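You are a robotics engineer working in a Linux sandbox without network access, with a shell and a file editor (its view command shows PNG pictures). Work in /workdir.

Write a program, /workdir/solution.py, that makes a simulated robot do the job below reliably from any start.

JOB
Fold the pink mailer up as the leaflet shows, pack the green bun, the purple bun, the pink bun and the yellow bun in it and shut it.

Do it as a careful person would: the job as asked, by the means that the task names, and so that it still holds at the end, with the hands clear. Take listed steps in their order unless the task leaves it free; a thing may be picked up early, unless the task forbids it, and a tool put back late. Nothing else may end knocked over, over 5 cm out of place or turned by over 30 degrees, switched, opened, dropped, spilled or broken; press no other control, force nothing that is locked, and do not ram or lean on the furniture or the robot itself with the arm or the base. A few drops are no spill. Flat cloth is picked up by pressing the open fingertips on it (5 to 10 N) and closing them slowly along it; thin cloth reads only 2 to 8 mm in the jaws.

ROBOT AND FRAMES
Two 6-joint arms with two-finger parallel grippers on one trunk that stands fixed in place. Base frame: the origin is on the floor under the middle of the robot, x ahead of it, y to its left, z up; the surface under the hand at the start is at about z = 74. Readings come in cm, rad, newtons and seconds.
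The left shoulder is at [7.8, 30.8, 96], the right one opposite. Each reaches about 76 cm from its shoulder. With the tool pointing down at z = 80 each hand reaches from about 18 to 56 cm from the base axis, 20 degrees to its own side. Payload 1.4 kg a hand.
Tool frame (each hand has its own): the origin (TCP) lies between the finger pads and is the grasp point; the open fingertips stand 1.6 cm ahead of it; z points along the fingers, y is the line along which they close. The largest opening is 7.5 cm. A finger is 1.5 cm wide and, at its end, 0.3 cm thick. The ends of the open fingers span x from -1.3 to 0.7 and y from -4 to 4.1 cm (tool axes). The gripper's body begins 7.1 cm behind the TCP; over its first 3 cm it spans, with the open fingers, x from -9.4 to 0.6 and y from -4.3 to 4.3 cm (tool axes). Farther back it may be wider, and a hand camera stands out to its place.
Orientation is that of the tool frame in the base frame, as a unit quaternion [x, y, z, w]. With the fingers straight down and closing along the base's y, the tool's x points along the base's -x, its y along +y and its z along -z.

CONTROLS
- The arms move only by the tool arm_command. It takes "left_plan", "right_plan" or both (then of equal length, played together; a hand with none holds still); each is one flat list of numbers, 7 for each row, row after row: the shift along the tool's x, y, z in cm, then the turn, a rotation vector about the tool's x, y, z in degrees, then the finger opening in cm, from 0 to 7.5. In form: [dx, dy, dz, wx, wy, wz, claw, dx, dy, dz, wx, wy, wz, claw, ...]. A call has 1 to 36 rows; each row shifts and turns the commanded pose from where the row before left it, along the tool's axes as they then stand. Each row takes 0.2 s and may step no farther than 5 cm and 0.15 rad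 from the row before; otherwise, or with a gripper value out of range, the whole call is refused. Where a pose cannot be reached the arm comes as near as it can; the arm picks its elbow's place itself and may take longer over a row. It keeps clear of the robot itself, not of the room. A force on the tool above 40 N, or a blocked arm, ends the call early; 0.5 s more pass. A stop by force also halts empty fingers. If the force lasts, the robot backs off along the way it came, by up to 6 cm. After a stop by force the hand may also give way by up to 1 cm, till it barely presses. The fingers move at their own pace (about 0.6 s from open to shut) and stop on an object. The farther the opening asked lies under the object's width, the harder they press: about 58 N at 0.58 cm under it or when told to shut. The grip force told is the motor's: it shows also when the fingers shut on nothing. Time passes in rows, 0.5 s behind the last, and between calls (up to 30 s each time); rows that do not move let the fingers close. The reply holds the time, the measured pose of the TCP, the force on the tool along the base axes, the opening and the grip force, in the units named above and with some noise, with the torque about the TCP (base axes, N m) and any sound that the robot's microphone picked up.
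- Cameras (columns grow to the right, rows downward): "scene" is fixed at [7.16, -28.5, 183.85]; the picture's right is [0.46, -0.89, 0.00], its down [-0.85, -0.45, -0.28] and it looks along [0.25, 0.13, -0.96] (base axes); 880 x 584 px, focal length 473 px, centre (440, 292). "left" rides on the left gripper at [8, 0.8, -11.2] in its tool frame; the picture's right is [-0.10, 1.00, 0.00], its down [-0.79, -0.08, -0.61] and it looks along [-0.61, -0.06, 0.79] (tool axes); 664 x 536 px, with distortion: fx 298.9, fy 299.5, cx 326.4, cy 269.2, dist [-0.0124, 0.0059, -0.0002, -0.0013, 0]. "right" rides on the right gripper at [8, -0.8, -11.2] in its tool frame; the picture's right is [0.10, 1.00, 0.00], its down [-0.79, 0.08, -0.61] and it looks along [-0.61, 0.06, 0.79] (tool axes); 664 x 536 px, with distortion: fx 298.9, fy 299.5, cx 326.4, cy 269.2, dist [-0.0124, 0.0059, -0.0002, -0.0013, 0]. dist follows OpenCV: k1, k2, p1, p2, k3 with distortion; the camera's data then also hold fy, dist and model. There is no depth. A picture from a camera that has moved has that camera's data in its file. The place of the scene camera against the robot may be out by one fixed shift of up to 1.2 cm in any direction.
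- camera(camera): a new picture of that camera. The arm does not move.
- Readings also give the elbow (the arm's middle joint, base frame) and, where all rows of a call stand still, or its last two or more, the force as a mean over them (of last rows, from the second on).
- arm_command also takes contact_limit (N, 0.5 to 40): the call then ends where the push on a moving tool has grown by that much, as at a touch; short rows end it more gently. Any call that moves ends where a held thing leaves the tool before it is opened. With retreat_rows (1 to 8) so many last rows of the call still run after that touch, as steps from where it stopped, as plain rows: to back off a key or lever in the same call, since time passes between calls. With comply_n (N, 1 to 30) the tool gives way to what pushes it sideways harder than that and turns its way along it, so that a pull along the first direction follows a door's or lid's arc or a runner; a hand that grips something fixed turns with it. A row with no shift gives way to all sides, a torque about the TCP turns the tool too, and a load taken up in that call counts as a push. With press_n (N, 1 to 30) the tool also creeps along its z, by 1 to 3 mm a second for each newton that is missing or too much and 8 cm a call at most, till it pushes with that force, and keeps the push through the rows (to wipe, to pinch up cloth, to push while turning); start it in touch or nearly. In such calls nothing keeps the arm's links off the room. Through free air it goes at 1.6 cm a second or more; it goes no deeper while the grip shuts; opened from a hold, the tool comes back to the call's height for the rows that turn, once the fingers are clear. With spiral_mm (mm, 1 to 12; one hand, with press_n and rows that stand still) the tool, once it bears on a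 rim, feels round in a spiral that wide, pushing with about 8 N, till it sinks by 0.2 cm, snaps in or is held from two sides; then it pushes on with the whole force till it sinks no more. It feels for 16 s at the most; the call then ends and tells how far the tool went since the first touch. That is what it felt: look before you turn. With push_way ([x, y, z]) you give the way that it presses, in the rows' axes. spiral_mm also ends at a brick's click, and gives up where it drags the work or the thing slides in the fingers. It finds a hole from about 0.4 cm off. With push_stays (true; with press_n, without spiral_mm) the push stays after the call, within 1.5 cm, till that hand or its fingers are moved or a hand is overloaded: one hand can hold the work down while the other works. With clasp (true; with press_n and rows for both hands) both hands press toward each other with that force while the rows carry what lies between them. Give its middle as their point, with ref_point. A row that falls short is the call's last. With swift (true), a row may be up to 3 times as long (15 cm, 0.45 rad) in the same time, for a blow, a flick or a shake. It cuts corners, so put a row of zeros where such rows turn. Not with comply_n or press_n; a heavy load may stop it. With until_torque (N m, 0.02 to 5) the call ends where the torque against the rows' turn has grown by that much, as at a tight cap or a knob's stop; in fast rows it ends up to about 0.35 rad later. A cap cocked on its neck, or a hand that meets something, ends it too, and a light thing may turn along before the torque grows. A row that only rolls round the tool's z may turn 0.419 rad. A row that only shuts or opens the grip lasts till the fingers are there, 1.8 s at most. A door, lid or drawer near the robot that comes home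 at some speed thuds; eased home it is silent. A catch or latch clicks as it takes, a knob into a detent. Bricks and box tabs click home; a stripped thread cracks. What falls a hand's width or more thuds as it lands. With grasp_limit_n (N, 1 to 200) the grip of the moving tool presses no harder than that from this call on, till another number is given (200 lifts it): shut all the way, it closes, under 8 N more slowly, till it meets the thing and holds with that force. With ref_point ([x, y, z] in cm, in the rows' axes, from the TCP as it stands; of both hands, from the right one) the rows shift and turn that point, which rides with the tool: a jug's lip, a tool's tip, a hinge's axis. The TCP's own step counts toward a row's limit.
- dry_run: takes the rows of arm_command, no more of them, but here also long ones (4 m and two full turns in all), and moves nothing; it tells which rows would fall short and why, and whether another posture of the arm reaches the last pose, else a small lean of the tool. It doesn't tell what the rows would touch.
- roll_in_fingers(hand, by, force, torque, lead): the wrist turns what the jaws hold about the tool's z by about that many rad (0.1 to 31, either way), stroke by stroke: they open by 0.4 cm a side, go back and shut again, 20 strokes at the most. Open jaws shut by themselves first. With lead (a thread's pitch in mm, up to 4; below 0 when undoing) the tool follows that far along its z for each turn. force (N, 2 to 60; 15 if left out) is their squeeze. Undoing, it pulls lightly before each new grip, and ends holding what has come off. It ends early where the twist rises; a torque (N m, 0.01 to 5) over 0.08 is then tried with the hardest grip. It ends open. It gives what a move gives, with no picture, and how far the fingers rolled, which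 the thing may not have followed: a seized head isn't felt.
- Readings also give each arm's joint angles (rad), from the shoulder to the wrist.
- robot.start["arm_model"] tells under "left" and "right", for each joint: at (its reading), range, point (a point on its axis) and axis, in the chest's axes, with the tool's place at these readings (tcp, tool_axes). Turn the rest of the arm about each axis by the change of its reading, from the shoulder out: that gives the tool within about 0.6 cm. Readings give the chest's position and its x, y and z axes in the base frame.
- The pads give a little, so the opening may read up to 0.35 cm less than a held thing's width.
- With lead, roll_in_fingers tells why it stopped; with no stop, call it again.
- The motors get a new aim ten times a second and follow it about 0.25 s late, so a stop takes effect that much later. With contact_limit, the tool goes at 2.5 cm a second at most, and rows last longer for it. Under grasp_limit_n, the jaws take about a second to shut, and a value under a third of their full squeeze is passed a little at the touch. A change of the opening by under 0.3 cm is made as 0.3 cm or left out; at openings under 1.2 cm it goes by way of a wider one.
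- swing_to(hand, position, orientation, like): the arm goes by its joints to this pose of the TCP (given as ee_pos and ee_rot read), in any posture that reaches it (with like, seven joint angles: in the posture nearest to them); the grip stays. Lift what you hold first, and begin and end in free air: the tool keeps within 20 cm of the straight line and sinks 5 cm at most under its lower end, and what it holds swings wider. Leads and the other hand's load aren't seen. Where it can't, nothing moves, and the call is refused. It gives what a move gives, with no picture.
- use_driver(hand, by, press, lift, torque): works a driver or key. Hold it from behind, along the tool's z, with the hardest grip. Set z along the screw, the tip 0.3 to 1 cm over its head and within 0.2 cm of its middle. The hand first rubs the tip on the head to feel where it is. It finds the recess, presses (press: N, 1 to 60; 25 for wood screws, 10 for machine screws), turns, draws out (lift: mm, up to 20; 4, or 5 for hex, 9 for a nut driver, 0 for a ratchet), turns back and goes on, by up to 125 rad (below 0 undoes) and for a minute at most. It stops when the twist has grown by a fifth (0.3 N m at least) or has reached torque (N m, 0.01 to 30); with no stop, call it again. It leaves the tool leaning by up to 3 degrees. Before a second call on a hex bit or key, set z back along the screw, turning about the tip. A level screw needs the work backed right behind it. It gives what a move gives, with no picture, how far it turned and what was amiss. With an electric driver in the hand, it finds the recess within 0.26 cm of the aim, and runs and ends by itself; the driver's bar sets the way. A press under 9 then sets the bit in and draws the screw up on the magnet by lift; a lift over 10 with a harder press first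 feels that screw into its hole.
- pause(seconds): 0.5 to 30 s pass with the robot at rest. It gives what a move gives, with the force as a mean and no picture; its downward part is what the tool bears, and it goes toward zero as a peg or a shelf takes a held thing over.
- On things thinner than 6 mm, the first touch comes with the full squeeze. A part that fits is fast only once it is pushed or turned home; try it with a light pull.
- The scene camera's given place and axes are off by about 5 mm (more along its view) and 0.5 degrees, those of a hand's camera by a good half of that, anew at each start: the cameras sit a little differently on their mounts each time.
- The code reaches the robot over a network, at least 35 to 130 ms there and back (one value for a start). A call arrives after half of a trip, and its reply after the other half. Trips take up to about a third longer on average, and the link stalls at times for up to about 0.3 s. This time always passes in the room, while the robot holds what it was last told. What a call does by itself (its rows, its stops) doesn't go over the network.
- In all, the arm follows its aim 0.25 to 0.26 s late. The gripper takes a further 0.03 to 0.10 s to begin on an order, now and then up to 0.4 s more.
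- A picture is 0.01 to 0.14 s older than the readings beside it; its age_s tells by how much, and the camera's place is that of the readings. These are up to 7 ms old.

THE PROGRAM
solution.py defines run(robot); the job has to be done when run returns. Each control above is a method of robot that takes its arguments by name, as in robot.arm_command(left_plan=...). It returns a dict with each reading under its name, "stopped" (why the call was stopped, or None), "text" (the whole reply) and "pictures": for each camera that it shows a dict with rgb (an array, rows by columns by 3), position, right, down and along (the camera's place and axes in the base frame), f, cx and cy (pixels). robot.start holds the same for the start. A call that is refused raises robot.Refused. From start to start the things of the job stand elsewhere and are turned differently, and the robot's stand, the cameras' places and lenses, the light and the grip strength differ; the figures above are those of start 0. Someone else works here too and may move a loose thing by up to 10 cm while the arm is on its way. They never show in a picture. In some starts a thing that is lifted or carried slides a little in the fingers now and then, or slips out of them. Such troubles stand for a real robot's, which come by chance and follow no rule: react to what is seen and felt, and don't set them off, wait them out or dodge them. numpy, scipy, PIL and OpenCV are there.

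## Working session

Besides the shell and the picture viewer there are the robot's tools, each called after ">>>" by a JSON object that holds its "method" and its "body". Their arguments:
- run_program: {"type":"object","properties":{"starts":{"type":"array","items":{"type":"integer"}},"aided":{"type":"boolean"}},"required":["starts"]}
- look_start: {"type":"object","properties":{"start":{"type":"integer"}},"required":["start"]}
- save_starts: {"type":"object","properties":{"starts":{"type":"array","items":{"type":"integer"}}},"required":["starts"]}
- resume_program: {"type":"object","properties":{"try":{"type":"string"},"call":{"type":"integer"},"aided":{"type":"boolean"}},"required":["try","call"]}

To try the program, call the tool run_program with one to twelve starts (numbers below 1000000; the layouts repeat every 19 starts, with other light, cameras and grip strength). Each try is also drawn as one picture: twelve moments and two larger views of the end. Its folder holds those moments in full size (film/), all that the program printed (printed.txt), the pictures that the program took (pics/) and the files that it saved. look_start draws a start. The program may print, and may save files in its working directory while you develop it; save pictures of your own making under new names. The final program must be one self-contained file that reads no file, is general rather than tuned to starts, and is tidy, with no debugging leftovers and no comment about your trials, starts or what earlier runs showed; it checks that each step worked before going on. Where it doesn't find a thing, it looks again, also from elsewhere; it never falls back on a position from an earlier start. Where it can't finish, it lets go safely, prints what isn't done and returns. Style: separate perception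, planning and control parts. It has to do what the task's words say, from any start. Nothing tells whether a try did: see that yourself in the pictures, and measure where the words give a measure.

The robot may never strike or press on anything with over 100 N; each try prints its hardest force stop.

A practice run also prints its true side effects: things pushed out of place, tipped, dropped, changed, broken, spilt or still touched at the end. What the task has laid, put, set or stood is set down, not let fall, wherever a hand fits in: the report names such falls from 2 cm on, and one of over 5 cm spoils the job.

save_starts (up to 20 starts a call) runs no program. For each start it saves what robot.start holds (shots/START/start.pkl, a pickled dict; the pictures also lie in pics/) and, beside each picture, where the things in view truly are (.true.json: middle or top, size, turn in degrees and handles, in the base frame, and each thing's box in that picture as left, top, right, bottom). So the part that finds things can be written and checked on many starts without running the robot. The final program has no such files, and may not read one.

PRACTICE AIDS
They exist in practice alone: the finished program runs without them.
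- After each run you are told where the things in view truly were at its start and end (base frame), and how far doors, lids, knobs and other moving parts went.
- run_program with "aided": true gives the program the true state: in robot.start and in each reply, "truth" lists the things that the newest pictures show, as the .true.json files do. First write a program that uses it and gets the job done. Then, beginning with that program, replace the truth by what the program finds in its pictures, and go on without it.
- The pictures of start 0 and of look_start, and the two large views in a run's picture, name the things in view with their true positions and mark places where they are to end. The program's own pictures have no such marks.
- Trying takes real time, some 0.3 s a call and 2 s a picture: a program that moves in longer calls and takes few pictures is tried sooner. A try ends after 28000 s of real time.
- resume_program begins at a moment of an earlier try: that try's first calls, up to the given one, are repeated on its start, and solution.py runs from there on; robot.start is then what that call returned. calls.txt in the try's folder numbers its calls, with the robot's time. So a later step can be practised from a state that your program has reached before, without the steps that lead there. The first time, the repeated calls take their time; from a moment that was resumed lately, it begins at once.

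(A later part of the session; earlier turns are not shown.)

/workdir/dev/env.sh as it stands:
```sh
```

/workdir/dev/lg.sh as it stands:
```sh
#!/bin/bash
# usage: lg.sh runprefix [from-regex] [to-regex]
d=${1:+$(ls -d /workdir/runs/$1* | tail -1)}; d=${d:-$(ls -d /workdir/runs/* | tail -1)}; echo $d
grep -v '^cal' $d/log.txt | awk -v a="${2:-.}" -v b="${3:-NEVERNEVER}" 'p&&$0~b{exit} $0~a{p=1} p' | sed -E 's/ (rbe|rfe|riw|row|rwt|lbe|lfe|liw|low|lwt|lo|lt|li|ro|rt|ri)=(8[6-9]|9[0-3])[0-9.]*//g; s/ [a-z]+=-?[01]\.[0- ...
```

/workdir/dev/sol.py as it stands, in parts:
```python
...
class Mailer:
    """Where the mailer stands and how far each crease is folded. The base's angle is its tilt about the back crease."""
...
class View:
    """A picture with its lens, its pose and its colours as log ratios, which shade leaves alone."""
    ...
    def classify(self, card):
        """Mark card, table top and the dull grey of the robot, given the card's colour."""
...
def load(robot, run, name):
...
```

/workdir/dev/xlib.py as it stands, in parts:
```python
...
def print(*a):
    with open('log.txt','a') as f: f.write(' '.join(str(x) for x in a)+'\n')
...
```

```bash
cd /workdir/dev; cat src/60_fold.py
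```

```text
class WallFolder(Hands):
    """Raises the front and back walls and folds their ears in."""
    LIFT, PEAK = 72.0, 138.0
    REST = {"back": 78.0, "front": 82.0}

    def draw_blank(self):
        """Slide the flat blank under the fingertips to the middle of the table."""
        here = self.mailer.pose
        hand = hand_for(here)
        self.park(OTHER[hand])
        poses = pressing_poses(hand, self.mailer, [(3, 0), (0, 0)], [0])
        self.hold_down(hand, self.world.best_pose(hand, poses, 7.0, None, touching=True)[1], 7.0)
        stand = self.world.best_stand("right", (34, 0, 0), lambda pose: self.world.stand_score(self.mailer.moved(pose)))
        self.rig.move(hand, stand @ inverse(here) @ self.rig.goal(hand), step=1.2, swing=3)
        self.mailer = self.mailer.moved(stand)
        self.lift_off(hand)
        self.stand_by(hand)
        self.observe(CAMERAS)

    def poke(self, hand):
        """Rub the back ear's edge up with one pad, till the ear stays off the table."""
        rig, ear, reach = self.rig, hand + " back ear", 4.75
        self.go(hand, poke_pose(hand, self.mailer, reach + 0.8, 2.5), POKE_WIDTH)
        self.observe([hand])
        table = rig.touch_down(hand, poke_pose(hand, self.mailer, reach + 0.8, 0.0))
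        show(self, hand, "table %.2f" % table)  # DEV
        path = [(reach + 0.8, -0.1), (reach - 1.3, -0.1), (reach - 1.3, -0.1)]
        path += [(reach * cosd(a) - 1.3, reach * sind(a)) for a in (3, 6, 10, 15, 20, 25, 30, 35, 40, 42, 42, 42)]
        rig.move(hand, [poke_pose(hand, self.mailer, out, table + up) for out, up in path], step=0.6)
        show(self, hand, "poked")  # DEV
        rig.move(hand, poke_pose(hand, self.mailer, reach + 1.5, 4.0), step=1.5)
        self.observe([hand], [scan_of(ear, 0, 38, 2)])
        self.expect(ear, 7)

    def lift_back_wall(self):
        """Raise the back wall and the lid by an ear. Returns the grip, which goes on holding it."""
        rig, world = self.rig, self.world
        if max(plan_scoop(world, h)[0] for h in HANDS) < 0.5:
            self.draw_blank()
        _, hand, hold = max(plan_scoop(world, h) for h in HANDS)
        note("scoop", hand, _)  # DEV
        grip, helper = scoop_grip(hand), OTHER[hand]
        self.hold_down(helper, hold, 4.0)
        self.poke(hand)
        beside, around = scoop_poses(grip, self.mailer)
        self.go(hand, shift(0, 0, 2) @ beside, SCOOP_WIDTH)
        rig.move(hand, [beside, around], step=1.2)
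        self.pinch(grip)
        self.mailer = self.mailer.folded({grip.panel: SCOOP_ANGLE})
        self.lift_off(helper)
        self.stand_by(helper)
        self.carry(grip, (34, -4, 0), lambda m: world.held_score(grip, lift_states(grip, m, self.LIFT)))
        self.lead(grip, lift_states(grip, self.mailer, self.LIFT), press=0.1)
        rig.wait(5)
        self.lead(grip, [self.mailer.folded({"back": rest_after(self.LIFT), grip.panel: 35})])
        return grip

    def change_hands(self, first):
        """Pass the back wall to the other hand, whose ear is still flat. Returns its grip."""
        world, second = self.world, ear_grip(OTHER[first.hand], "back")

        def score(m):
            raised = m.folded({"back": 58})
            return min(world.held_score(first, [m, raised]),
                       world.held_score(second, [raised] + between(raised, m.folded({"back": 120}), 3), 4.0))

        self.carry(first, (35, -6, 8), score)
        self.lead(first, [self.mailer.folded({"back": 60})], press=0.1)
        self.take(second, scans=[scan_of("back", 45, 63)])
        self.let_go(first.hand)
        self.mailer = self.mailer.folded({first.panel: min(24, self.mailer.angles[first.panel])})
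        self.stand_by(first.hand)
        return second

    def crease(self, grip, wish):
        """Hold a wall bent well past upright, and ease it back to where it rests."""
        wall = HINGES[grip.panel][0]
        self.lead(grip, [self.mailer.folded({wall: 75})], press=0.1)
        self.carry(grip, wish, lambda m: self.world.held_score(grip, [m] + crease_states(grip, m, self.PEAK + 4)))
        states = crease_states(grip, self.mailer, self.PEAK + 4)
        self.lead(grip, states, press=0.15)
        self.rig.look(OTHER[grip.hand])  # DEV
        show(self, grip.hand, "peak")  # DEV
        self.rig.wait(8)
        self.lead(grip, states[-2:0:-1] + [self.mailer.folded({wall: self.REST[wall], grip.panel: 0})])

    def take_front_wall(self, back_grip):
        """One hand tips the front off the table, and the other takes the front wall by its ear."""
        world, grip = self.world, ear_grip(OTHER[back_grip.hand], "front", 40)

        def tipped(m):
            return m.folded({"base": 24, "back": m.angles["back"] - 9})

        def score(m):
            held = tipped(m).folded({"base": 20, "front": 14})
            return min(world.held_score(back_grip, [tipped(m), m], 4.0),
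                       world.held_score(grip, [held, m.folded({"front": 55}), m.folded({"front": 106})], 4.0))

        self.carry(back_grip, (36, -8, -22), score)
        rest = self.mailer.angles["back"]
        self.lead(back_grip, [tipped(self.mailer)], press=0.05)
        self.take(grip, bend=[("base", -4), ("front", 14)], scans=[scan_of("base", 14, 28, 2)], cameras=["scene"])
        self.let_go(back_grip.hand)
        self.stand_by(back_grip.hand)
        self.lead(grip, [self.mailer.folded({"base": 0, "front": 55, "back": rest - 2})])
        return grip

    def raise_walls(self):
        angles, grip = self.mailer.angles, None
        if angles["back"] < 64:
            first = self.lift_back_wall() if angles["back"] < 25 else self.take_best(map(scoop_grip, HANDS))
            grip = self.change_hands(first)
            self.crease(grip, (37, 0, 0))
            save(self, "back")  # DEV
        if angles["front"] < 70:
            if angles["front"] < 35:
                grip = self.take_front_wall(grip or self.take_best([ear_grip(h, "back") for h in HANDS]))
            else:
                self.release_all()
                grip = self.take_best([ear_grip(h, "front", 40) for h in HANDS])
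            self.crease(grip, (36, 8, 10))
        if grip:
            self.carry(grip, (38, 0, 0), lambda m: self.world.held_score(grip, [m], 4.0))
            self.let_go(grip.hand)
            self.stand_by(grip.hand)
            self.observe(CAMERAS, [scan_of("back", 50, 98), scan_of("front", 50, 98)])
        self.expect("back", 64)
        self.expect("front", 70)

    def push_flap(self, grip, kind, wish, peak=152):
        """Push an ear or a wing round with the shut fingertips. Both arms yield to its spring, so the aim is led on as they do."""
        rig, hand = self.rig, OTHER[grip.hand]
        flap = hand + " " + kind
        stops = ((-20, 4), (-20, 0), (62, 5), (peak, 0))
        self.present(grip, lambda m: [push_pose(hand, m, kind, a) @ shift(0, 0, -back) for a, back in stops], wish)
        self.go(hand, push_pose(hand, self.mailer, kind, self.mailer.angles[flap] - 20) @ shift(0, 0, -4), 0.0)
        self.observe([hand])
        first, held, extra = self.mailer.angles[flap] - 20, rig.at(grip.hand), np.zeros(3)
        rig.follow(hand, [(push_pose(hand, self.mailer, kind, first) @ shift(0, 0, -back), 0.0) for back in (4, 0)])
        for angle in [*np.linspace(first, peak, int((peak - first) / 18) + 2)[1:], peak]:
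            axes = self.mailer.folded({flap: angle}).frame(flap)[:3, :3]
            goal = push_pose(hand, self.mailer, kind, angle, np.interp(angle, (0, 50, 110, peak), (0, 0.7, 0.7, 0.4)))
            rig.follow(hand, [(shift(*axes @ extra) @ goal, 0.0)])
            yielded = (rig.at(grip.hand) @ inverse(held) @ goal - goal)[:3, 3] * (1, 1, 0)
            extra += axes.T @ (goal[:3, 3] + yielded - rig.at(hand)[:3, 3])
            extra *= min(1.0, 3.5 / np.linalg.norm(extra))
        rig.look(hand)  # DEV
        show(self, hand, "push %.0f extra %s yield %s" % (angle, extra, yielded))  # DEV
        rig.wait(5)
        rows = [(push_pose(hand, self.mailer, kind, a), 0.0) for a in np.linspace(peak, 62, 9)]
        rig.follow(hand, rows + [(rows[-1][0] @ shift(0, 0, -5), 0.0)], step=1.5, swing=7)
        self.mailer = self.mailer.folded({flap: rest_after(peak)})
        self.stand_by(hand)
        self.observe([hand, "scene"], [scan_of(flap, 10, 109)])

    def fold_ear(self, side, wall):
        ear = "%s %s ear" % (side, wall)
        if self.mailer.angles[ear] < 72:
            self.push_flap(self.steady(OTHER[side]), wall + " ear", (37, 0, 0))
        self.expect(ear, 72)


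class EndFolder(Hands):
    """Raises the end walls and rolls them over the ears."""

    def __init__(self, robot):
        super().__init__(robot)
        self.locked_ends = set()

    def raise_end(self, hand):
        """Tip the mailer so that this hand gets under its end flap, and push that flap upright."""
        rig, outer = self.rig, hand + " outer"
        if self.mailer.angles[outer] > 25:
            return
        grip = self.steady(OTHER[hand])
        self.present(grip, lambda m: [end_push_row(hand, m, 4, 0, 4.4, 60, -3.0)[0] @ shift(0, 0, -4),
                                      end_push_row(hand, m, 80, 30, 4.4, 60)[0]], (39, 0, 0))
        flat = self.mailer
        self.lead(grip, [flat.folded({"base": 18})])
        under = end_push_row(hand, flat, 4, 0, 4.4, 60, -3.0)[0]
        self.go(hand, under @ shift(0, 0, -4), 0.0)
        rig.move(hand, under, step=1.5)
        rig.follow(hand, [end_push_row(hand, flat, 18, 4, 4.4, 60, -3.0)])
        self.lead(grip, [flat], press=0.3)
        show(self, hand, "under")  # DEV
        rig.follow(hand, [end_push_row(hand, flat, a, a / 3, 4.4, 60, -3.0 + a / 32) for a in (30, 45, 60, 80)])
        rows = [end_push_row(hand, flat, a, a / 4, 4.4, 60) for a in (60, 38)]
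        rig.follow(hand, rows + [(rows[-1][0] @ shift(0, 0, -4), 0.0)], step=1.5)
        self.mailer = end_state(hand, flat, 42, 10)
        self.stand_by(hand)
        self.observe([hand], [scan_of(outer, 0, 60)])
        self.expect(outer, 25)

    def straighten(self, holder):
        """Pull the back wall upright by the lid's wing."""
        grip = wing_grip(OTHER[holder.hand])
        self.present(holder, lambda m: [grip.pose(m) @ shift(0, 0, -4), grip.pose(m.folded({"back": 92}))])
        self.take(grip)
        self.lead(grip, [self.mailer.folded({"back": 92, "lid": 3, grip.panel: 5})])
        self.rig.wait(3)
        self.lead(grip, [self.mailer.folded({"back": 85, "lid": 0, grip.panel: 2})])
        self.let_go(grip.hand)
        self.stand_by(grip.hand)
        self.observe([grip.hand], [scan_of("back", 66, 92, 2)])

    def clamp_ears(self, hand):
        """Take both ears of this end in one grip and draw them down, which holds the front and back walls upright."""
        rig = self.rig
        self.go(hand, ears_pose(hand, self.mailer, 3.4) @ shift(0, 0, -6), 3.0)
        self.observe([hand])
        rig.move(hand, [ears_pose(hand, self.mailer, 3.4) @ shift(0, 0, -back) for back in (6, 0)], step=1.5)
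        rig.settle(hand)
        rig.move(hand, rig.goal(hand), 0.0, rest=6, grasp_limit_n=6)
        show(self, hand, "clamp w %.2f" % rig.width(hand))  # DEV
        rig.move(hand, ears_pose(hand, self.mailer, 1.8), step=0.3, holding=False)
        rig.move(hand, rig.goal(hand), 0.0, rest=3, holding=False, grasp_limit_n=200)
        rig.look(hand)  # DEV
        show(self, hand, "clamped w %.2f" % rig.width(hand))  # DEV
        if not 0.08 < rig.width(hand) < 0.7:
            raise Setback("the %s hand missed the ears" % hand)
        self.mailer = self.mailer.folded({"front": 89, "back": 86})

    def roll_end(self, hand):
        """Push the end flap up, and roll its inner wall over between the fingers till the tab stands at its slot."""
        rig, angles = self.rig, self.mailer.angles
        rolled = min(angles[hand + " top"] + angles[hand + " inner"], 165)
        raising = np.linspace(min(angles[hand + " outer"] - 10, 22 if rolled < 70 else 78), 78, 4)

        def rows():
            if rolled < 70:
                first = [end_push_row(hand, self.mailer, a, max(a / 3, rolled - 5), 4.4, 60) for a in raising]
            else:
                first = [roll_row(hand, self.mailer, a, rolled - 15, 4.4) for a in raising]
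            return first + [roll_row(hand, self.mailer, *row) for row in ROLL if row[1] > rolled - 15]

        self.go(hand, rows()[0][0] @ shift(0, 0, -3 - 3 * (rolled >= 70)), rows()[0][1])
        self.observe([hand])
        rig.follow(hand, rows()[:4])
        rig.follow(hand, rows()[4:], step=0.7)
        rig.look(hand)  # DEV
        show(self, hand, "rolled w %.2f" % rig.width(hand))  # DEV
        home = shift(0, 0, max(rig.lag(hand)[2], 0)) @ roll_row(hand, self.mailer, 90, 180, 4.9)[0]
        for lift, force in ((0.2, 35), (0.5, 45), (0.8, 55)):
            rig.move(hand, shift(0, 0, lift) @ home, 0.0, step=0.2, rest=6, holding=False, grasp_limit_n=force)
            show(self, hand, "squeezed w %.2f" % rig.width(hand))  # DEV
            if 0.6 < rig.width(hand) < 1.15:
                return
        raise Setback("the inner wall did not come home")

    def drag_tab_home(self, hand, squeeze):
        """Slide the fingers down the doubled wall, which draws its tab into the slot."""
        rig, clicks = self.rig, self.rig.clicks
        top = shift(0, 0, 1.4) @ roll_row(hand, self.mailer, 90, 180, 4.9)[0]
        rig.play({hand: [(rig.goal(hand), 1.5)] * 2 + rig.rows(hand, top, 1.5, rest=1) + [(top, 0.0)] * 5}, holding=False, grasp_limit_n=squeeze)
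        free = rig.force(hand)[2]
        show(self, hand, "drag top w %.2f g %.0f" % (rig.width(hand), rig.state[hand + "_grasp_force"]))  # DEV
        for depth in (0.6, 0.9, *np.arange(1.15, 2.5, 0.25)):
            if rig.clicks > clicks or rig.force(hand)[2] > min(31, free + 29):
                break
            rig.move(hand, shift(0, 0, -depth) @ top, step=0.25, rest=1, holding=False)
            show(self, hand, "drag %.1f w %.2f g %.0f" % (depth, rig.width(hand), rig.state[hand + "_grasp_force"]))  # DEV

    def press_top(self, hand):
        """Press the rolled wall's top all the way down."""
        rig = self.rig
        self.let_go(hand, 2.2, 7)
        rig.move(hand, seat_pose(hand, self.mailer, 7.8), 0.0, rest=2, holding=False)
        rig.settle(hand)
        rig.move(hand, seat_pose(hand, self.mailer, 6.0), step=0.5, rest=1)
        rig.look(hand)  # DEV
        show(self, hand, "pressed")  # DEV
        rig.nudge(hand, (0, 0, 3.5))

    def lock_end(self, hand):
        rig, other, first = self.rig, OTHER[hand], not self.locked_ends
        if hand in self.locked_ends:
            return
        grip = self.steady(other)
        if first and self.mailer.angles["back"] < 77:
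            self.straighten(grip)
        self.present(grip, lambda m: [end_push_row(hand, m, 35, 10, 4.4, 60)[0] @ shift(0, 0, -4),
                                      roll_row(hand, m, 84, 55, 4.4)[0], roll_row(hand, m, 90, 180, 5)[0]],
                     (39, -2, 3), staying=not first, own_poses=lambda m: [ears_pose(other, m, z) for z in (2, 8) if first])
        if first:
            self.clamp_ears(other)
        save(self, "held_" + hand)  # DEV
        clicks = rig.clicks
        self.roll_end(hand)
        for squeeze in (10, 18, 6, 24):
            if rig.clicks == clicks:
                self.drag_tab_home(hand, squeeze)
        if rig.clicks == clicks:
            raise Setback("the tab of the %s end did not click" % hand)
        self.mailer = end_state(hand, self.mailer, 90, 180)
        self.mailer = self.mailer.folded({name: 89 if name in ("front", "back") else 90 for name in self.mailer.locked()})
        self.locked_ends.add(hand)
        self.press_top(hand)
        self.stand_by(hand)
        if first:
            self.let_go(other, 1.2, 7)
            self.stand_by(other)
        self.observe([hand, "scene"])
```

```bash
cd /workdir/dev; cat src/75_shut.py src/80_job.py x_full.py
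```

```text
class Shutter(WallFolder):
    """Folds the lid's flaps and shuts it."""
    LID_HOLD = (25, 5.5)

    def fold_wing(self, side):
        wing = side + " wing"
        if self.mailer.angles[wing] < 83:
            self.push_flap(self.steady(OTHER[side], *self.LID_HOLD), "wing", (34, 0, 6), 153)
        self.expect(wing, 83)

    def fold_tuck(self, hand):
        """With the tray held, take the tuck by its end and crease it."""
        tuck, peak = tuck_grip(hand), 86
        if self.mailer.angles["tuck"] < 32:
            self.present(self.steady(OTHER[hand], *self.LID_HOLD),
                         lambda m: [tuck.pose(m) @ shift(0, 0, -4), tuck.pose(m.folded({"tuck": peak}))],
                         (34, -9, -21), [{"tuck": 12}, {"tuck": 40}])
            self.take(tuck)
            self.lead(tuck, [self.mailer.folded({"tuck": peak})])
            self.rig.wait(6)
            self.lead(tuck, [self.mailer.folded({"tuck": rest_after(peak - 6)})])
            self.let_go(hand)
            self.stand_by(hand)
            self.observe([hand, "scene"], [scan_of("tuck", 0, 69)])
        self.expect("tuck", 32)

    def set_backstop(self, hand):
        rig = self.rig
        self.go(hand, backstop_pose(hand, self.mailer, -1.5), 0.0)
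        rig.move(hand, backstop_pose(hand, self.mailer, -0.4), step=1)
        rig.settle(hand)
        rig.move(hand, backstop_pose(hand, self.mailer, 0.1))

    def press_lid(self, hand):
        """Steer the tuck in between the fingers and press the lid down. Both aims are led on as the arms yield."""
        rig, other = self.rig, OTHER[hand]
        rows = closing_rows(hand, self.mailer)
        self.go(hand, shift(0, 0, 1.5) @ rows[0][0], 6.5)
        rig.settle(hand)
        stop, backstop, extra = rig.at(other)[:3, 3], rig.goal(other), {h: np.zeros(3) for h in HANDS}
        for pose, opening, steering in rows:
            rig.play({hand: rig.blended(hand, [(shift(*extra[hand]) @ pose, opening)], step=0.7),
                      other: rig.rows(other, shift(*extra[other]) @ backstop)}, holding=False)
            yielded = (rig.at(other)[:3, 3] - stop) * (1, 1, 0)
            extra[other] -= yielded
            if steering:
                wanted = apply(pose, ridge_tip(hand, steering, opening)) + yielded * (steering > 0)
                extra[hand] += wanted - apply(rig.at(hand), ridge_tip(hand, steering, rig.width(hand)))
                extra[hand] *= min(1.0, 2.5 / np.linalg.norm(extra[hand]))
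            rig.look(hand)  # DEV
            show(self, hand, "lid w %.1f yield %s extra %s" % (rig.width(hand), yielded, extra[hand]))  # DEV
        rig.wait(8)
        rig.nudge(hand, (0, 0, 9), holding=False)

    def shut_lid(self, hand):
        other = OTHER[hand]
        if self.mailer.angles["lid"] < 85:
            self.present(self.steady(other, *self.LID_HOLD), lambda m: [row[0] for row in closing_rows(hand, m)[::4]], (32, 14, 0),
                         staying=False, own_poses=lambda m: [backstop_pose(other, m, lead) for lead in (-1.5, 0)])
            self.set_backstop(other)
            self.press_lid(hand)
            self.rig.move(other, backstop_pose(other, self.mailer, -2.0), step=1)
            self.mailer = self.mailer.folded({"lid": 90, "tuck": 90})
            self.stand_by(hand)
            self.stand_by(other)
            self.rig.wait(10)
            self.observe(CAMERAS, [scan_of("lid", 30, 93)])
        self.expect("lid", 85)


class Job(Packer, Shutter, EndFolder):
    TRIES = 4

    def prepare(self):
        self.survey()
        self.calibrate()

    def steps(self):
        """What is to be done, the method that does it with its arguments, and the scans that tell how it stands after a setback."""
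        def scans(*names):
            return [scan_of(name, 0, 104, 4) for name in names]

        ears = ["%s %s ear" % (side, wall) for side in HANDS for wall in ("back", "front")]
        yield "find the mailer", self.prepare, (), None
        yield "clear the table", self.clear_table, (), []
        yield "raise the front and back walls", self.raise_walls, (), scans("back", "front", *ears)
        for ear in ears:
            yield "fold the %s in" % ear, self.fold_ear, ear.split()[:2], scans(ear, "back", "front")
        for side in HANDS[::-1]:
            yield "raise the %s end" % side, self.raise_end, [side], scans(side + " outer")
        for side in HANDS:
            yield "lock the %s end" % side, self.lock_end, [side], [scan_of_end(side)] + scans("back", "front") * (side == HANDS[0])
        for colour in BUN_ORDER:
            yield "pack the %s bun" % colour, self.pack, [colour], []
        for side in HANDS[::-1]:
            yield "fold the %s wing" % side, self.fold_wing, [side], scans(side + " wing")
        yield "fold the tuck", self.fold_tuck, ["left"], scans("tuck")
        yield "shut the lid", self.shut_lid, ["left"], scans("lid", "tuck")

    def hands_off(self):
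        """Set down or let go of whatever the hands hold, and draw them back a little."""
        for hand in HANDS:
            if self.holds_bun(hand):
                self.put_aside(hand)
            elif hand not in self.idle:
                self.loads.pop(hand, None)
                width = self.rig.width(hand)
                self.let_go(hand, width + 1.5 * (width > 0.08))

    def recover(self, scans):
        """Take the hands out of the way and find out how things stand."""
        self.hands_off()
        if scans is not None:
            self.mailer = self.mailer.folded({"base": 0})
            self.observe(["scene", *self.idle], scans)
            for hand in HANDS:
                self.stand_by(hand)
            self.observe(CAMERAS, scans)

    def persist(self, what, method, arguments, scans):
        for attempt in range(self.TRIES):
            try:
                note("##", what, attempt)  # DEV
                if attempt:
                    self.recover(scans)
                method(*arguments)
                save(self, what.replace("the ", "").replace(" ", "_"))  # DEV
                return
            except (Setback, self.rig.robot.Refused) as setback:
                trace()  # DEV
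                print("could not %s: %s" % (what, setback))
        raise Unfinished(what)

    def finish(self):
        try:
            self.hands_off()
            for hand in HANDS:
                self.park(hand)
        except (Setback, self.rig.robot.Refused) as setback:
            print("the hands could not be parked: %s" % setback)

    def run(self, first=0):
        steps = list(self.steps())[first:]
        try:
            while steps:
                self.persist(*steps[0])
                del steps[0]
        except Unfinished:
            print("not done: " + "; ".join(step[0] for step in steps))
        if self.mailer:
            self.finish()


@guarded
def run(robot):
    Job(Spy(robot)).run()
```

```bash
cd /workdir/dev; cat src/32_track.py src/33_things.py
```

```text
def _rims():
    """Points on the rims of all panels: panel, point, outward way, the panel beyond it or -1 at a cut edge."""
    names, rows = list(SHAPES), []
    for index, polygon in enumerate(SHAPES.values()):
        turning = np.sign(cv2.contourArea(polygon.astype(np.float32), oriented=True))
        for point, way in zip(*along_rim(polygon, 0.6)):
            out = turning * np.array([way[1], -way[0]])
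            beyond = [i for i, name in enumerate(names) if i != index and
                      cv2.pointPolygonTest(SHAPES[name].astype(np.float32), tuple(point + 0.14 * out), False) > 0]
            rows.append((index, *point, *out, beyond[0] if beyond else -1))
    rows = np.array(rows)
    return rows[:, 0].astype(int), rows[:, 1:3], rows[:, 3:5], rows[:, 5].astype(int)


RIM_PANEL, RIM_POINT, RIM_OUT, RIM_BEYOND = _rims()
FACES = [ConvexHull(polygon).equations for polygon in SHAPES.values()]


class Outline:
    """The edges of the modelled mailer that a camera should see, and how they look in its picture."""

    def __init__(self, view, mailer, only=SHAPES):
        self.view = view
        frames, eye = mailer.frames(), view.pose[:3, 3]
        eyes = np.einsum("kji,kj->ki", frames[:, :3, :3], eye - frames[:, :3, 3])
        above = eyes[:, 2] > CARD / 2
        cut = RIM_BEYOND < 0
        toward = eyes[RIM_PANEL] - np.c_[RIM_POINT, np.full(len(cut), CARD / 2)]
        side_shows = cut & (np.einsum("ij,ij->i", toward[:, :2], RIM_OUT) > 0.3 * np.linalg.norm(toward, axis=1))
        tucked = [name for name in mailer.locked() if name.endswith("ear")]
        wanted = np.isin(RIM_PANEL, [list(SHAPES).index(name) for name in only if name not in tucked])
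        near = np.flatnonzero(wanted & (cut | (above[RIM_PANEL] != above[RIM_BEYOND])))
        far = np.flatnonzero(wanted & side_shows)
        rim, is_far = np.r_[near, far], np.r_[np.zeros(len(near), bool), np.ones(len(far), bool)]
        self.panel = RIM_PANEL[rim]
        up = np.where(above[self.panel] != is_far, 1.0, -1.0)
        self.flat = np.c_[RIM_POINT[rim], CARD / 2 * (1 + up)]
        out = np.c_[RIM_OUT[rim], np.zeros(len(rim))]
        points = self.points(frames)
        self.pixels, depth = view.project(points)
        way = view.project(self.points(frames, np.cross(out, (0, 0, 0.05))))[0] - self.pixels
        self.length = np.minimum(np.linalg.norm(way, axis=1) / 0.05 * depth / view.f, 1.0)
        self.normal = way[:, ::-1] * (1, -1) / (np.linalg.norm(way, axis=1)[:, None] + 1e-9)
        darker = np.where(side_shows[rim, None], np.outer(-up, (0, 0, 1)), out)
        darker = view.project(self.points(frames, 0.05 * darker))[0] - self.pixels
        self.normal *= np.sign(np.einsum("ij,ij->i", darker, self.normal))[:, None]
        self.scale = view.f / np.maximum(depth, 1)
        keep = view.holds(self.pixels, 6) & (depth > 4) & (self.length > 0.25) & ~self._hidden(frames, eyes, points)
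        on_card = self._crossings(frames, eyes, points + 0.15 * up[:, None] * frames[self.panel, :3, 2])[0]
        keep &= ~is_far | on_card.any(0)
        for name in ("panel", "flat", "pixels", "normal", "length", "scale"):
            setattr(self, name, getattr(self, name)[keep])

    def points(self, frames, offset=0.0):
        return np.einsum("nij,nj->ni", frames[self.panel, :3, :3], self.flat + offset) + frames[self.panel, :3, 3]

    def _crossings(self, frames, eyes, points):
        """For each panel and point: does the line of sight meet the panel, and how far before the point."""
        meets, before = [], []
        for frame, eye, face in zip(frames, eyes, FACES):
            way = apply(inverse(frame), points) - eye
            share = (CARD / 2 - eye[2]) / np.where(np.abs(way[:, 2]) < 1e-6, 1e-6, way[:, 2])
            hit = eye[:2] + way[:, :2] * share[:, None]
            meets.append(((hit @ face[:, :2].T + face[:, 2]).max(1) < 0) & (share > 0))
            before.append((1 - share) * np.linalg.norm(way, axis=1))
        return np.array(meets) & (np.arange(len(frames))[:, None] != self.panel), np.array(before)

    def _hidden(self, frames, eyes, points):
        meets, before = self._crossings(frames, eyes, points)
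        return (meets & (before > 0.35)).any(0)

    def strengths(self, reach):
        """Offsets along each edge's normal (pixels), and how much each looks like the card's border."""
        steps = np.arange(-reach - 3, reach + 8.1, 1.0)
        pixels = self.pixels[:, None] + steps[:, None] * self.normal[:, None]
        light, pink, dull = (sample(layer, pixels) for layer in (self.view.light, self.view.pink, self.view.dull))

        def at(layer, offset):
            return layer[:, 3 + offset:layer.shape[1] - 8 + offset]

        fall = at(light, -1) - at(light, 1)
        change = np.maximum(fall, -0.5 * fall) + 0.12 * (at(pink, -1) - at(pink, 1))
        change = np.where(self.view.holds(at(pixels, 0), 2), change, 0)
        padded = np.pad(change, ((0, 0), (1, 1)), mode="edge")
        peak = (change >= padded[:, :-2]) & (change >= padded[:, 2:])
        bend = np.minimum(padded[:, :-2] - 2 * change + padded[:, 2:], -1e-6)
        offsets = at(steps[None], 0) + np.clip(0.5 * (padded[:, :-2] - padded[:, 2:]) / bend, -0.5, 0.5)
        robot = np.minimum(at(dull, 4), at(dull, 8))
        return offsets, peak * np.clip((change - 0.04) / 0.16, 0, 1) * at(pink, -3) * (1 - robot)

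    def covered(self):
        """Edge points before which there is neither card nor table."""
        inside = self.pixels - 3 * self.normal
        return sample(self.view.pink, inside) + sample(self.view.wood, inside) < 0.3

    def support(self, slack=0.12):
        """How well the picture bears out each edge point, from 0 to 1."""
        spread = np.hypot(0.9, slack * self.scale)[:, None]
        offsets, strength = self.strengths(int(2.5 * spread.max(initial=1)) + 1)
        return (strength * np.exp(-0.5 * (offsets / spread) ** 2)).max(1, initial=0)


def silhouette_score(views, mailer):
    """Card less table inside the mailer's silhouette, in square cm."""
    score = 0.0
    corners = [apply(mailer.frame(name), np.c_[polygon, np.full(len(polygon), CARD / 2)]) for name, polygon in SHAPES.items()]
    for view in views:
        pixels, depth = view.project(np.vstack(corners))
        mask = np.zeros(view.votes.shape, np.uint8)
        for polygon in np.split(np.round((pixels - 1.5) * 4).astype(np.int32), np.cumsum([len(c) for c in corners[:-1]])):
            cv2.fillPoly(mask, [polygon], 1, shift=4)
        score += float((view.votes * mask).sum()) * (4 * np.linalg.norm(view.pose[:3, 3] - view.centre) / view.f) ** 2
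    return score


def search_mailer(views, mailer):
    """The place on the table, within a hand's width or two, at which the silhouette fits best."""
    for view in views:
        view.votes = cv2.resize(view.pink - view.wood, None, fx=0.25, fy=0.25, interpolation=cv2.INTER_AREA)
        view.centre = mailer.pose[:3, 3]
    for step in (6, 4, 3, 2, 1.2, 0.7, 0.4):
        tried = [mailer.moved(mailer.pose @ shift(step * i, step * j, 0) @ turn("z", 2.5 * step * k))
                 for i in (0, -1, 1) for j in (0, -1, 1) for k in (0, -1, 1)]
        mailer = max(tried, key=lambda m: silhouette_score(views, m))
    return mailer


def scan_of(name, low, high, step=3.0):
    """The angles to try for one crease."""
    return [{name: float(angle)} for angle in np.arange(low, high + 0.1, step)]


def scan_of_end(side):
    """The states in which an end may rest after it has been rolled over more or less."""
    rolls = ((0, 0), (20, 5), (45, 10), (50, 35), (45, 60), (36, 73))
    states = [(outer, *roll) for outer in range(30, 70, 6) for roll in rolls] + [(89, 90, 90)]
    return [dict(zip((side + " outer", side + " top", side + " inner"), state)) for state in states]


def best_of_scan(views, mailer, scan):
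    """The mailer in that state of the scan which the pictures bear out best."""
    carried = [name for name in SHAPES if set(scan[0]) & set(lineage(name))]

    def score(state):
        outlines = [Outline(view, state, carried) for view in views]
        return sum(((o.support(0.18) - 0.3) * o.length)[~o.covered()].sum() for o in outlines)

    return max(map(mailer.folded, scan), key=score)


class Fit:
    """The mailer's model pulled onto the edges in some pictures.

    Unknowns: the mailer's place on the table, its creases, and a small error of each camera's pose.
    """
    CAMERA_SPREAD = np.array([0.12, 0.12, 0.12, 0.3, 0.3, 0.3])

    def __init__(self, views, mailer, spreads, place_spread=(0.7, 0.7, 2.0), reaches=(0.9, 0.6, 0.35, 0.2, 0.12, 0.1)):
        self.views, self.first, self.names = views, mailer, list(spreads)
        self.told = [view.pose for view in views]
        spread = np.concatenate([place_spread, list(spreads.values())] + [self.CAMERA_SPREAD] * len(views))
        x = np.zeros(len(spread))
        for reach in reaches:
            slope, miss = self._linearise(x, spread, reach)
            normal = slope.T @ slope + np.eye(len(x))
            x = x + spread * np.linalg.solve(normal, slope.T @ miss - x / spread)
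        self.mailer, cameras = self._model(x)
        support, panels = [], []
        for view, camera, told in zip(views, cameras, self.told):
            view.pose = camera
            outline = Outline(view, self.mailer)
            support.append(outline.support()[~outline.covered()])
            panels.append(outline.panel[~outline.covered()])
            view.pose = told
        self.cameras, self.support, self.panels = cameras, np.concatenate(support), np.concatenate(panels)

    def share(self, names=SHAPES):
        """The share of these panels' visible edges that was found, and the length of those edges (cm)."""
        chosen = self.support[np.isin(self.panels, [list(SHAPES).index(n) for n in names])]
        return (float(chosen.mean()) if len(chosen) else 0.0), 0.6 * len(chosen)

    def _model(self, x):
        angles = {name: self.first.angles[name] + change for name, change in zip(self.names, x[3:])}
        mailer = self.first.folded(angles).moved(self.first.pose @ shift(x[0], x[1], 0) @ turn("z", x[2]))
        return mailer, [told @ twist(e) for told, e in zip(self.told, x[3 + len(self.names):].reshape(-1, 6))]

    def _linearise(self, x, spread, reach):
        mailer, cameras = self._model(x)
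        nudged = [self._model(x + 0.01 * spread * e) for e in np.eye(len(x))]
        nudged = [(m.frames(), c) for m, c in nudged]
        slopes, misses = [], []
        for i, view in enumerate(self.views):
            view.pose = cameras[i]
            outline = Outline(view, mailer)
            view.pose = self.told[i]
            width = np.hypot(1.0, reach * outline.scale)[:, None]
            offsets, strength = outline.strengths(int(min(2.5 * width.max(initial=1), 45)) + 1)
            weights = strength * np.exp(-0.5 * (offsets / width) ** 2)
            total = weights.sum(1) + 1e-9
            miss = (weights * offsets).sum(1) / total
            scatter = (weights * (offsets - miss[:, None]) ** 2).sum(1) / total
            trust = np.sqrt(outline.length * total / (total + 0.3) / (1 + (0.08 * outline.scale) ** 2 + 2 * scatter)) / 1.5
            moved = np.array([view.project(outline.points(frames), c[i])[0] - outline.pixels for frames, c in nudged])
            slopes.append(np.einsum("knj,nj->nk", moved, outline.normal) / 0.01 * trust[:, None])
            misses.append(miss * trust)
        return np.vstack(slopes), np.concatenate(misses)


LEAFLET_WIDTH, LEAFLET_HEIGHT, LEAFLET_LEAN = 42.0, 30.6, 29.5


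def leaflet_points(flat):
    """Points (across, up) of the leaning leaflet, from the middle of its foot."""
    return apply(turn("y", LEAFLET_LEAN), np.c_[np.zeros(len(flat)), flat])


def find_leaflet(views):
    """Where the middle of the leaflet's foot stands: its white margin is to be brighter than what is round it."""
    corners = np.array([(-1, 0), (1, 0), (1, 2), (-1, 2)]) * (LEAFLET_WIDTH / 2, LEAFLET_HEIGHT / 2)
    rim, ways = along_rim(corners, 2.5)
    out = ways[:, ::-1] * (1, -1)
    best, steps = np.array([66.0, 0.0, 0.0]), [np.arange(-n, n + 1) for n in (9, 17, 4)]
    for size in (2.0, 0.8, 0.3):
        grid = best + np.stack(np.meshgrid(*steps), -1).reshape(-1, 3) * (size, size, 2.5 * size)
        poses = np.array([on_table(*g) for g in grid])
        score = np.zeros(len(grid))
        for view in views:
            paper = cv2.morphologyEx(view.paper, cv2.MORPH_CLOSE, np.ones((7, 7)))
            seen = []
            for sign in (-1, 1):
                points = np.einsum("kij,nj->kni", poses[:, :3, :3], leaflet_points(rim + sign * size * out))
                pixels, depth = view.project(points + poses[:, None, :3, 3])
                seen.append((sample(paper, pixels), sample(view.wood, pixels), view.holds(pixels) & (depth > 5)))
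            (inner, bare, known), (outer, table, known_too) = seen
            score += ((inner * (1 - outer) * (1 + table) - bare) * known * known_too).sum(1)
        best, steps = grid[score.argmax()], [np.arange(-3, 4)] * 3
    return on_table(*best), float(score.max())


def leaflet_dots(pose):
    """Points all over the leaflet and its prop."""
    across = np.linspace(-LEAFLET_WIDTH / 2, LEAFLET_WIDTH / 2, 25)
    face = leaflet_points(np.array([(y, h) for y in across for h in np.linspace(0.3, LEAFLET_HEIGHT, 18)]))
    ends = [(x, y, z) for y in across[[0, -1]] for x in np.arange(2, 17, 2) for z in np.arange(0.3, 1.7 * x, 2) if z < 18]
    return apply(pose, np.vstack([face, ends]))


def find_table(views):
    """The least x at which the table top is seen, and how far it is seen to reach on each hand's side."""
    xs, ys = np.arange(6, 60, 0.5), np.arange(-64, 64, 0.5)
    ground = np.stack(np.meshgrid(xs, ys, [TABLE], indexing="ij"), -1)[:, :, 0]
    seen = np.zeros(ground.shape[:2], bool)
    for view in views:
        pixels, depth = view.project(ground)
        seen |= (sample(view.wood, pixels) > 0.5) & view.holds(pixels) & (depth > 5)
    wide = ys[seen.sum(0) > 20]
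    return float(xs[np.argmax(seen.sum(1) > 25)]), {"left": wide.max(initial=50), "right": -wide.min(initial=-50)}
```

```bash
cd /workdir/dev; W=170 ./lg.sh 072 | grep -v ' see ' | sed -E 's/\| \(.*//' | head -120
```

```text
/workdir/runs/072_start2
stand [33  0  0] [33.  0.  0.] 1.50
t529 #324 led w 0.23 l p -5.3 9.4 5.3 e -0.07 0.06 0.07 F -0 1 0 
t530 #325 led w 0.23 l p -5.2 9.3 5.2 e -0.02 0.04 0.08 F -1 1 2 
pick green 0.45 48 0 90 False
sight green 31.85 47.83 44.5 0.44
sight green 31.85 47.83 39.0 0.36
XX Setback('the green bun is not where it was') topple:2716 tidy:2398 pick_bun:2348 sight_bun:2337
    green bun [30.2, 47.0, 76.0] in box [-1.4 47.4  2. ] yaw 39 tilt 0
    purple bun [42.5, 44.6, 76.0] in box [10.9 45.   2. ] yaw 0 tilt 0
    pink bun [35.9, -40.0, 76.0] in box [  4.3 -39.6   2. ] yaw 21 tilt 0
    yellow bun [44.9, -57.9, 76.0] in box [ 13.3 -57.5   2. ] yaw -37 tilt 0
pick green 0.88 -20 0 90 False
sight green 31.64 47.47 126.8 0.64
sight green 31.59 47.55 128.8 0.70
sight green 31.59 47.55 128.8 0.74
t581 #364 bun w 4.78 f 5.9 l p -1.3 47.8 3.7 e -0.02 0.04 0.08 F -0 0 0 
    green bun [30.1, 47.0, 76.0] in box [-1.5 47.4  2. ] yaw 38 tilt 0
siding green 0.71 32.00 45.00 -90.0
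t591 #370 set w 4.78 l p -0.7 44.9 3.4 e 0.12 0.19 0.18 F -0 -1 4 
    green bun [30.6, 44.3, 76.4] in box [-1.  44.7  2.4] yaw 0 tilt 90
pick green 0.95 -12 90 0 False
t628 #393 bun w 4.78 f 6.2 l p -0.8 45.4 3.7 e 0.05 -0.00 0.12 F 0 -0 0 
    green bun [30.5, 44.3, 76.4] in box [-1.1 44.7  2.4] yaw -14 tilt 90
siding green 0.68 32.00 45.00 90.0
  !! call 395 ['stopped in row 5 (left hand): the held thing left the tool; the commanded pose is now the measured one']
XX Setback('the arm was stopped: stopped in row 5 (left hand): the held thing left the tool; the commanded pose is now the measured one') <lambda>:2748 tidy:2399 put_asid
    green bun [30.8, 45.4, 76.4] in box [-0.8 45.8  2.4] yaw -14 tilt 90
    purple bun [42.5, 44.6, 76.0] in box [10.9 45.   2. ] yaw 0 tilt 0
    pink bun [35.9, -40.0, 76.0] in box [  4.3 -39.6   2. ] yaw 21 tilt 0
    yellow bun [44.9, -57.9, 76.0] in box [ 13.3 -57.5   2. ] yaw -37 tilt 0
pick green 0.98 0 0 0 False
sight green 32.69 45.94 -100.1 0.81
sight green 32.69 45.94 -102.1 0.81
sight green 33.01 45.75 -104.1 0.74
t663 #423 bun w 4.00 f 4.9 l p -0.3 46.1 3.4 e 0.07 -0.05 -0.11 F -0 -0 0 
    green bun [30.8, 45.5, 76.4] in box [-0.8 45.9  2.4] yaw -31 tilt 90
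siding green 0.86 32.00 45.00 -90.0
t668 #427 set w 4.00 l p -1.1 45.2 3.4 e 0.04 0.07 0.08 F 1 -0 3 
    green bun [30.2, 44.5, 76.4] in box [-1.4 44.9  2.4] yaw 30 tilt 90
pick yellow 0.81 48 0 90 False
sight yellow 45.62 -57.77 -41.0 0.84
sight yellow 45.76 -57.49 -31.5 0.56
sight yellow 45.51 -58.21 -31.0 0.07
XX Setback('the yellow bun is not where it was') topple:2716 tidy:2398 pick_bun:2351 sight_bun:2337
    green bun [30.2, 44.5, 76.4] in box [-1.4 44.9  2.4] yaw 30 tilt 90
    purple bun [42.5, 44.6, 76.0] in box [10.9 45.   2. ] yaw 0 tilt 0
    pink bun [35.9, -40.0, 76.0] in box [  4.3 -39.6   2. ] yaw 21 tilt 0
    yellow bun [44.9, -57.9, 76.0] in box [ 13.3 -57.5   2. ] yaw -37 tilt 0
pick green 0.98 0 0 0 False
sight green 32.00 45.00 -92.0 0.82
sight green 32.11 44.99 -90.0 0.81
sight green 32.11 44.99 -90.0 0.73
t738 #477 bun w 3.98 f 6.3 l p -1.1 45.3 3.4 e 0.03 0.08 -0.10 F -0 -0 1 
    green bun [30.2, 44.5, 76.4] in box [-1.4 44.9  2.4] yaw -20 tilt 90
  !! call 480 ['stopped in row 8 (left hand): the held thing left the tool; the commanded pose is now the measured one']
XX Setback('the arm was stopped: stopped in row 8 (left hand): the held thing left the tool; the commanded pose is now the measured one') put:2725 move:1686 play:1669
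    green bun [32.9, 16.7, 76.4] in box [ 1.3 17.1  2.4] yaw 5 tilt 90
    purple bun [42.5, 44.6, 76.0] in box [10.9 45.   2. ] yaw 0 tilt 0
    pink bun [35.9, -40.0, 76.0] in box [  4.3 -39.6   2. ] yaw 21 tilt 0
    yellow bun [44.9, -57.9, 76.0] in box [ 13.3 -57.5   2. ] yaw -37 tilt 0
    green bun [32.9, 16.7, 76.4] in box [ 1.3 17.1  2.4] yaw 5 tilt 90
    purple bun [42.5, 44.6, 76.0] in box [10.9 45.   2. ] yaw 0 tilt 0
    pink bun [35.9, -40.0, 76.0] in box [  4.3 -39.6   2. ] yaw 21 tilt 0
    yellow bun [44.9, -57.9, 76.0] in box [ 13.3 -57.5   2. ] yaw -37 tilt 0
pick purple 1.00 0 0 0 False
sight purple 44.11 45.09 0.0 0.86
sight purple 44.11 45.09 0.0 0.87
sight purple 44.12 45.19 0.0 0.87
t774 #507 bun w 4.78 f 4.8 l p 10.8 45.1 3.4 e -0.12 0.11 -0.09 F -0 -0 1 
    purple bun [42.5, 44.7, 76.0] in box [10.9 45.1  2. ] yaw 0 tilt 0
t788 #513 set w 4.78 l p -0.3 -3.2 8.2 e 0.03 0.02 0.07 F 0 1 0 
    green bun [33.9, 11.5, 76.4] in box [ 2.57 15.46  2.4 ] yaw -4 tilt 90
    purple bun [32.0, -4.3, 76.3] in box [ 0.39 -0.31  2.3 ] yaw 17 tilt 0
    pink bun [35.9, -40.0, 76.0] in box [  3.67 -36.07   2.  ] yaw 20 tilt 0
    yellow bun [44.9, -57.9, 76.0] in box [ 12.36 -54.12   2.  ] yaw -38 tilt 0
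pick pink 1.00 0 0 0 False
sight pink 36.98 -40.03 21.0 0.81
sight pink 36.89 -39.85 23.0 0.80
sight pink 36.93 -39.94 21.0 0.80
t812 #532 bun w 4.78 f 6.4 r p 3.8 -36.7 3.4 e 0.18 0.03 -0.06 F -0 0 0 
    pink bun [35.9, -40.1, 76.0] in box [  3.67 -36.17   2.  ] yaw 20 tilt 0
t828 #540 set w 4.76 r p 0.3 8.0 5.0 e 0.14 0.14 0.83 F -1 -4 28 
  !! call 542 ['right hand out of reach, approached as far as the arm can: row 5 (row 5: the arm would meet the other arm; short by 1.0 cm and 0.0 rad)']
    green bun [33.9, 12.3, 76.4] in box [ 2.9 15.9  2.4] yaw -6 tilt 90
    purple bun [31.2, -3.9, 76.3] in box [ 0.2 -0.3  2.3] yaw 18 tilt 0
    pink bun [32.3, 4.9, 76.3] in box [1.3 8.5 2.3] yaw -3 tilt 0
    yellow bun [44.9, -57.9, 76.0] in box [ 13.9 -54.3   2. ] yaw -37 tilt 0
pick yellow 0.98 0 0 0 False
sight yellow 45.93 -57.84 -37.1 0.84
sight yellow 45.87 -57.93 -37.1 0.84
sight yellow 45.94 -57.83 -35.1 0.82
t855 #559 bun w 4.78 f 5.4 r p 13.3 -55.2 3.4 e -0.11 -0.04 -0.11 F 0 -0 1 
    yellow bun [44.9, -57.8, 76.0] in box [ 13.9 -54.2   2. ] yaw -37 tilt 0
  !! call 561 ['heard: thud', 'stopped in row 12 (right hand): the held thing left the tool; the commanded pose is now the measured one']
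XX Setback('the arm was stopped: stopped in row 12 (right hand): the held thing left the tool; the commanded pose is now the measured one') put:2725 go:1827 play:1669
    green bun [33.9, 12.3, 76.4] in box [ 2.9 15.9  2.4] yaw -6 tilt 90
    purple bun [31.2, -3.9, 76.3] in box [ 0.2 -0.3  2.3] yaw 18 tilt 0
    pink bun [32.3, 4.9, 76.3] in box [1.3 8.5 2.3] yaw -3 tilt 0
    yellow bun [40.1, -27.8, 76.4] in box [  9.1 -24.2   2.4] yaw -23 tilt 90
    green bun [33.9, 12.3, 76.4] in box [ 2.9 15.9  2.4] yaw -6 tilt 90
    purple bun [31.2, -3.9, 76.3] in box [ 0.2 -0.3  2.3] yaw 18 tilt 0
    pink bun [32.3, 4.9, 76.3] in box [1.3 8.5 2.3] yaw -3 tilt 0
    yellow bun [40.1, -27.8, 76.4] in box [  9.1 -24.2   2.4] yaw -23 tilt 90
```

```bash
cd /workdir/dev; . ./env.sh; cat > ld.py <<'EOF'
import pickle, numpy as np, cv2
from sol import *
def shots(run):
    out=[]
    for s in pickle.load(open('/workdir/runs/%s/shots.pkl'%run,'rb')):
        rgb=cv2.imdecode(s['png'],1); p=s['pose']; L=s['lens']
        v=View(s['name'],dict(rgb=rgb,f=L[0,0],fy=L[1,1],cx=L[0,2],cy=L[1,2],dist=s['dist'],right=p[:3,0],down=p[:3,1],along=p[:3,2],position=p[:3,3]))
        v.classify(s['card']); s['view']=v; s['m']=Mailer(*s['mailer']); out.append(s)
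    return out
EOF
python3 - <<'EOF'
from ld import *
S=shots('072_start2')
for i,s in enumerate(S):
    print(i,s['tag'],s['name'],s['pose'][:3,3],{n[:2]:(t['centre'][:2],t['tilt']) for n,t in s['truth'].items() if 'bun' in n and t['tilt']})
    cv2.imwrite('/tmp/s%02d.png'%i,s['view'].rgb[...,::-1])
EOF
cat mont.py
```

```text
0 slip left [ 12.7   30.68 108.01] {}
1 slip right [ 12.53 -30.64 107.33] {}
2 slip scene [-14.61 -23.24 212.32] {}
3 side green left [36.28 40.28 95.73] {}
4 side green left [21.94 59.76 90.48] {}
5 side green left [24.47 42.29 95.84] {}
6 side green scene [-14.61 -23.24 212.32] {}
7 side green left [ 12.48  30.83 107.78] {}
8 side green left [ 26.23  36.52 104.37] {}
9 top green left [32.24 53.51 95.86] {'gr': ([30.6, 44.3], 90)}
10 top green left [17.42 45.57 91.58] {'gr': ([30.6, 44.3], 90)}
11 top green left [31.43 29.3  90.56] {'gr': ([30.6, 44.3], 90)}
12 top green scene [-14.61 -23.24 212.32] {'gr': ([30.6, 44.3], 90)}
13 top green left [ 12.42  30.67 107.96] {'gr': ([30.6, 44.3], 90)}
14 top green left [ 26.31  36.38 104.21] {'gr': ([30.6, 44.3], 90)}
15 slip left [ 12.79  30.86 107.94] {'gr': ([30.8, 45.4], 90)}
16 slip right [ 12.54 -30.69 107.34] {'gr': ([30.8, 45.4], 90)}
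17 slip scene [-14.61 -23.24 212.32] {'gr': ([30.8, 45.4], 90)}
18 side green left [17.95 49.57 92.04] {'gr': ([30.8, 45.4], 90)}
19 side green left [27.73 30.58 90.39] {'gr': ([30.8, 45.4], 90)}
20 side green scene [-14.61 -23.24 212.32] {'gr': ([30.8, 45.4], 90)}
21 side green left [ 12.39  30.81 107.93] {'gr': ([30.8, 45.4], 90)}
22 side green left [ 26.16  36.37 104.19] {'gr': ([30.8, 45.4], 90)}
23 up green left [32.27 53.58 96.04] {'gr': ([30.2, 44.5], 90)}
24 up green left [17.49 45.6  91.67] {'gr': ([30.2, 44.5], 90)}
25 up green left [31.5  29.35 90.46] {'gr': ([30.2, 44.5], 90)}
26 up green scene [-14.61 -23.24 212.32] {'gr': ([30.2, 44.5], 90)}
27 up green left [ 12.48  30.77 107.99] {'gr': ([30.2, 44.5], 90)}
28 up green left [ 26.26  36.61 104.19] {'gr': ([30.2, 44.5], 90)}
29 slip left [ 12.77  31.08 107.83] {'gr': ([30.2, 44.5], 90)}
30 slip right [ 12.57 -30.3  106.92] {'gr': ([30.2, 44.5], 90)}
31 slip scene [-14.61 -23.24 212.32] {'gr': ([30.2, 44.5], 90)}
32 side yellow right [ 37.27 -69.11  91.82] {'gr': ([30.2, 44.5], 90)}
33 side yellow right [ 50.29 -50.72  95.6 ] {'gr': ([30.2, 44.5], 90)}
34 side yellow scene [-14.61 -23.24 212.32] {'gr': ([30.2, 44.5], 90)}
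35 side yellow right [ 12.31 -30.54 106.95] {'gr': ([30.2, 44.5], 90)}
36 side yellow right [ 26.38 -36.33 104.23] {'gr': ([30.2, 44.5], 90)}
37 slip left [ 13.15  30.61 107.87] {'gr': ([32.9, 16.7], 90)}
38 slip right [ 12.57 -30.73 107.32] {'gr': ([32.9, 16.7], 90)}
39 slip scene [-14.61 -23.24 212.32] {'gr': ([32.9, 16.7], 90)}
40 tray green left [ 29.95  13.45 100.16] {'gr': ([32.9, 16.7], 90)}
41 tray green right [ 30.25 -13.44 100.33] {'gr': ([32.9, 16.7], 90)}
42 tray green scene [-14.61 -23.24 212.32] {'gr': ([32.9, 16.7], 90)}
43 tray purple left [ 29.94  13.77 100.21] {'gr': ([33.9, 11.5], 90)}
44 tray purple right [ 30.42 -16.95 100.35] {'gr': ([33.9, 11.5], 90)}
45 tray purple scene [-14.61 -23.24 212.32] {'gr': ([33.9, 11.5], 90)}
46 tray pink left [ 29.75  10.12 100.28] {'gr': ([33.9, 12.3], 90)}
47 tray pink right [ 29.39 -16.79  99.88] {'gr': ([33.9, 12.3], 90)}
48 tray pink scene [-14.61 -23.24 212.32] {'gr': ([33.9, 12.3], 90)}
49 slip left [ 11.91  27.41 107.99] {'gr': ([33.9, 12.3], 90), 'ye': ([40.1, -27.8], 90)}
50 slip right [ 16.57 -29.4  107.74] {'gr': ([33.9, 12.3], 90), 'ye': ([40.1, -27.8], 90)}
51 slip scene [-14.61 -23.24 212.32] {'gr': ([33.9, 12.3], 90), 'ye': ([40.1, -27.8], 90)}
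52 tray yellow left [ 29.28  10.07 100.22] {'gr': ([33.9, 12.3], 90), 'ye': ([40.1, -27.8], 90)}
53 tray yellow right [ 29.54 -16.84 100.15] {'gr': ([33.9, 12.3], 90), 'ye': ([40.1, -27.8], 90)}
54 tray yellow scene [-14.61 -23.24 212.32] {'gr': ([33.9, 12.3], 90), 'ye': ([40.1, -27.8], 90)}
import sys, cv2, numpy as np
# usage: mont.py out cols scale files...
out,cols,sc=sys.argv[1],int(sys.argv[2]),float(sys.argv[3]); fs=sys.argv[4:]
ims=[]
for f in fs:
    crop=None
    if ':' in f: f,c=f.split(':'); crop=list(map(int,c.split(',')))
    im=cv2.imread(f)
    if crop: im=im[crop[1]:crop[3],crop[0]:crop[2]]
    im=cv2.resize(im,None,fx=sc,fy=sc,interpolation=cv2.INTER_AREA if sc<1 else cv2.INTER_CUBIC)
    im=(255*(im/255.)**0.75).astype(np.uint8)
    cv2.putText(im,f.split('/')[-1][:-4],(3,14),0,0.5,(0,255,255),1); ims.append(im)
h=max(i.shape[0] for i in ims); w=max(i.shape[1] for i in ims)
W=np.zeros((h*((len(ims)+cols-1)//cols),w*cols,3),np.uint8)
for k,i in enumerate(ims): W[(k//cols)*h:(k//cols)*h+i.shape[0],(k%cols)*w:(k%cols)*w+i.shape[1]]=i
cv2.imwrite('/workdir/pics/'+out+'.png',W)
```

```bash
cd /workdir/dev; python3 mont.py m 3 0.85 /tmp/s{09,10,11,14,37,43,44,46,50}.png
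```

```text
(no output)
```

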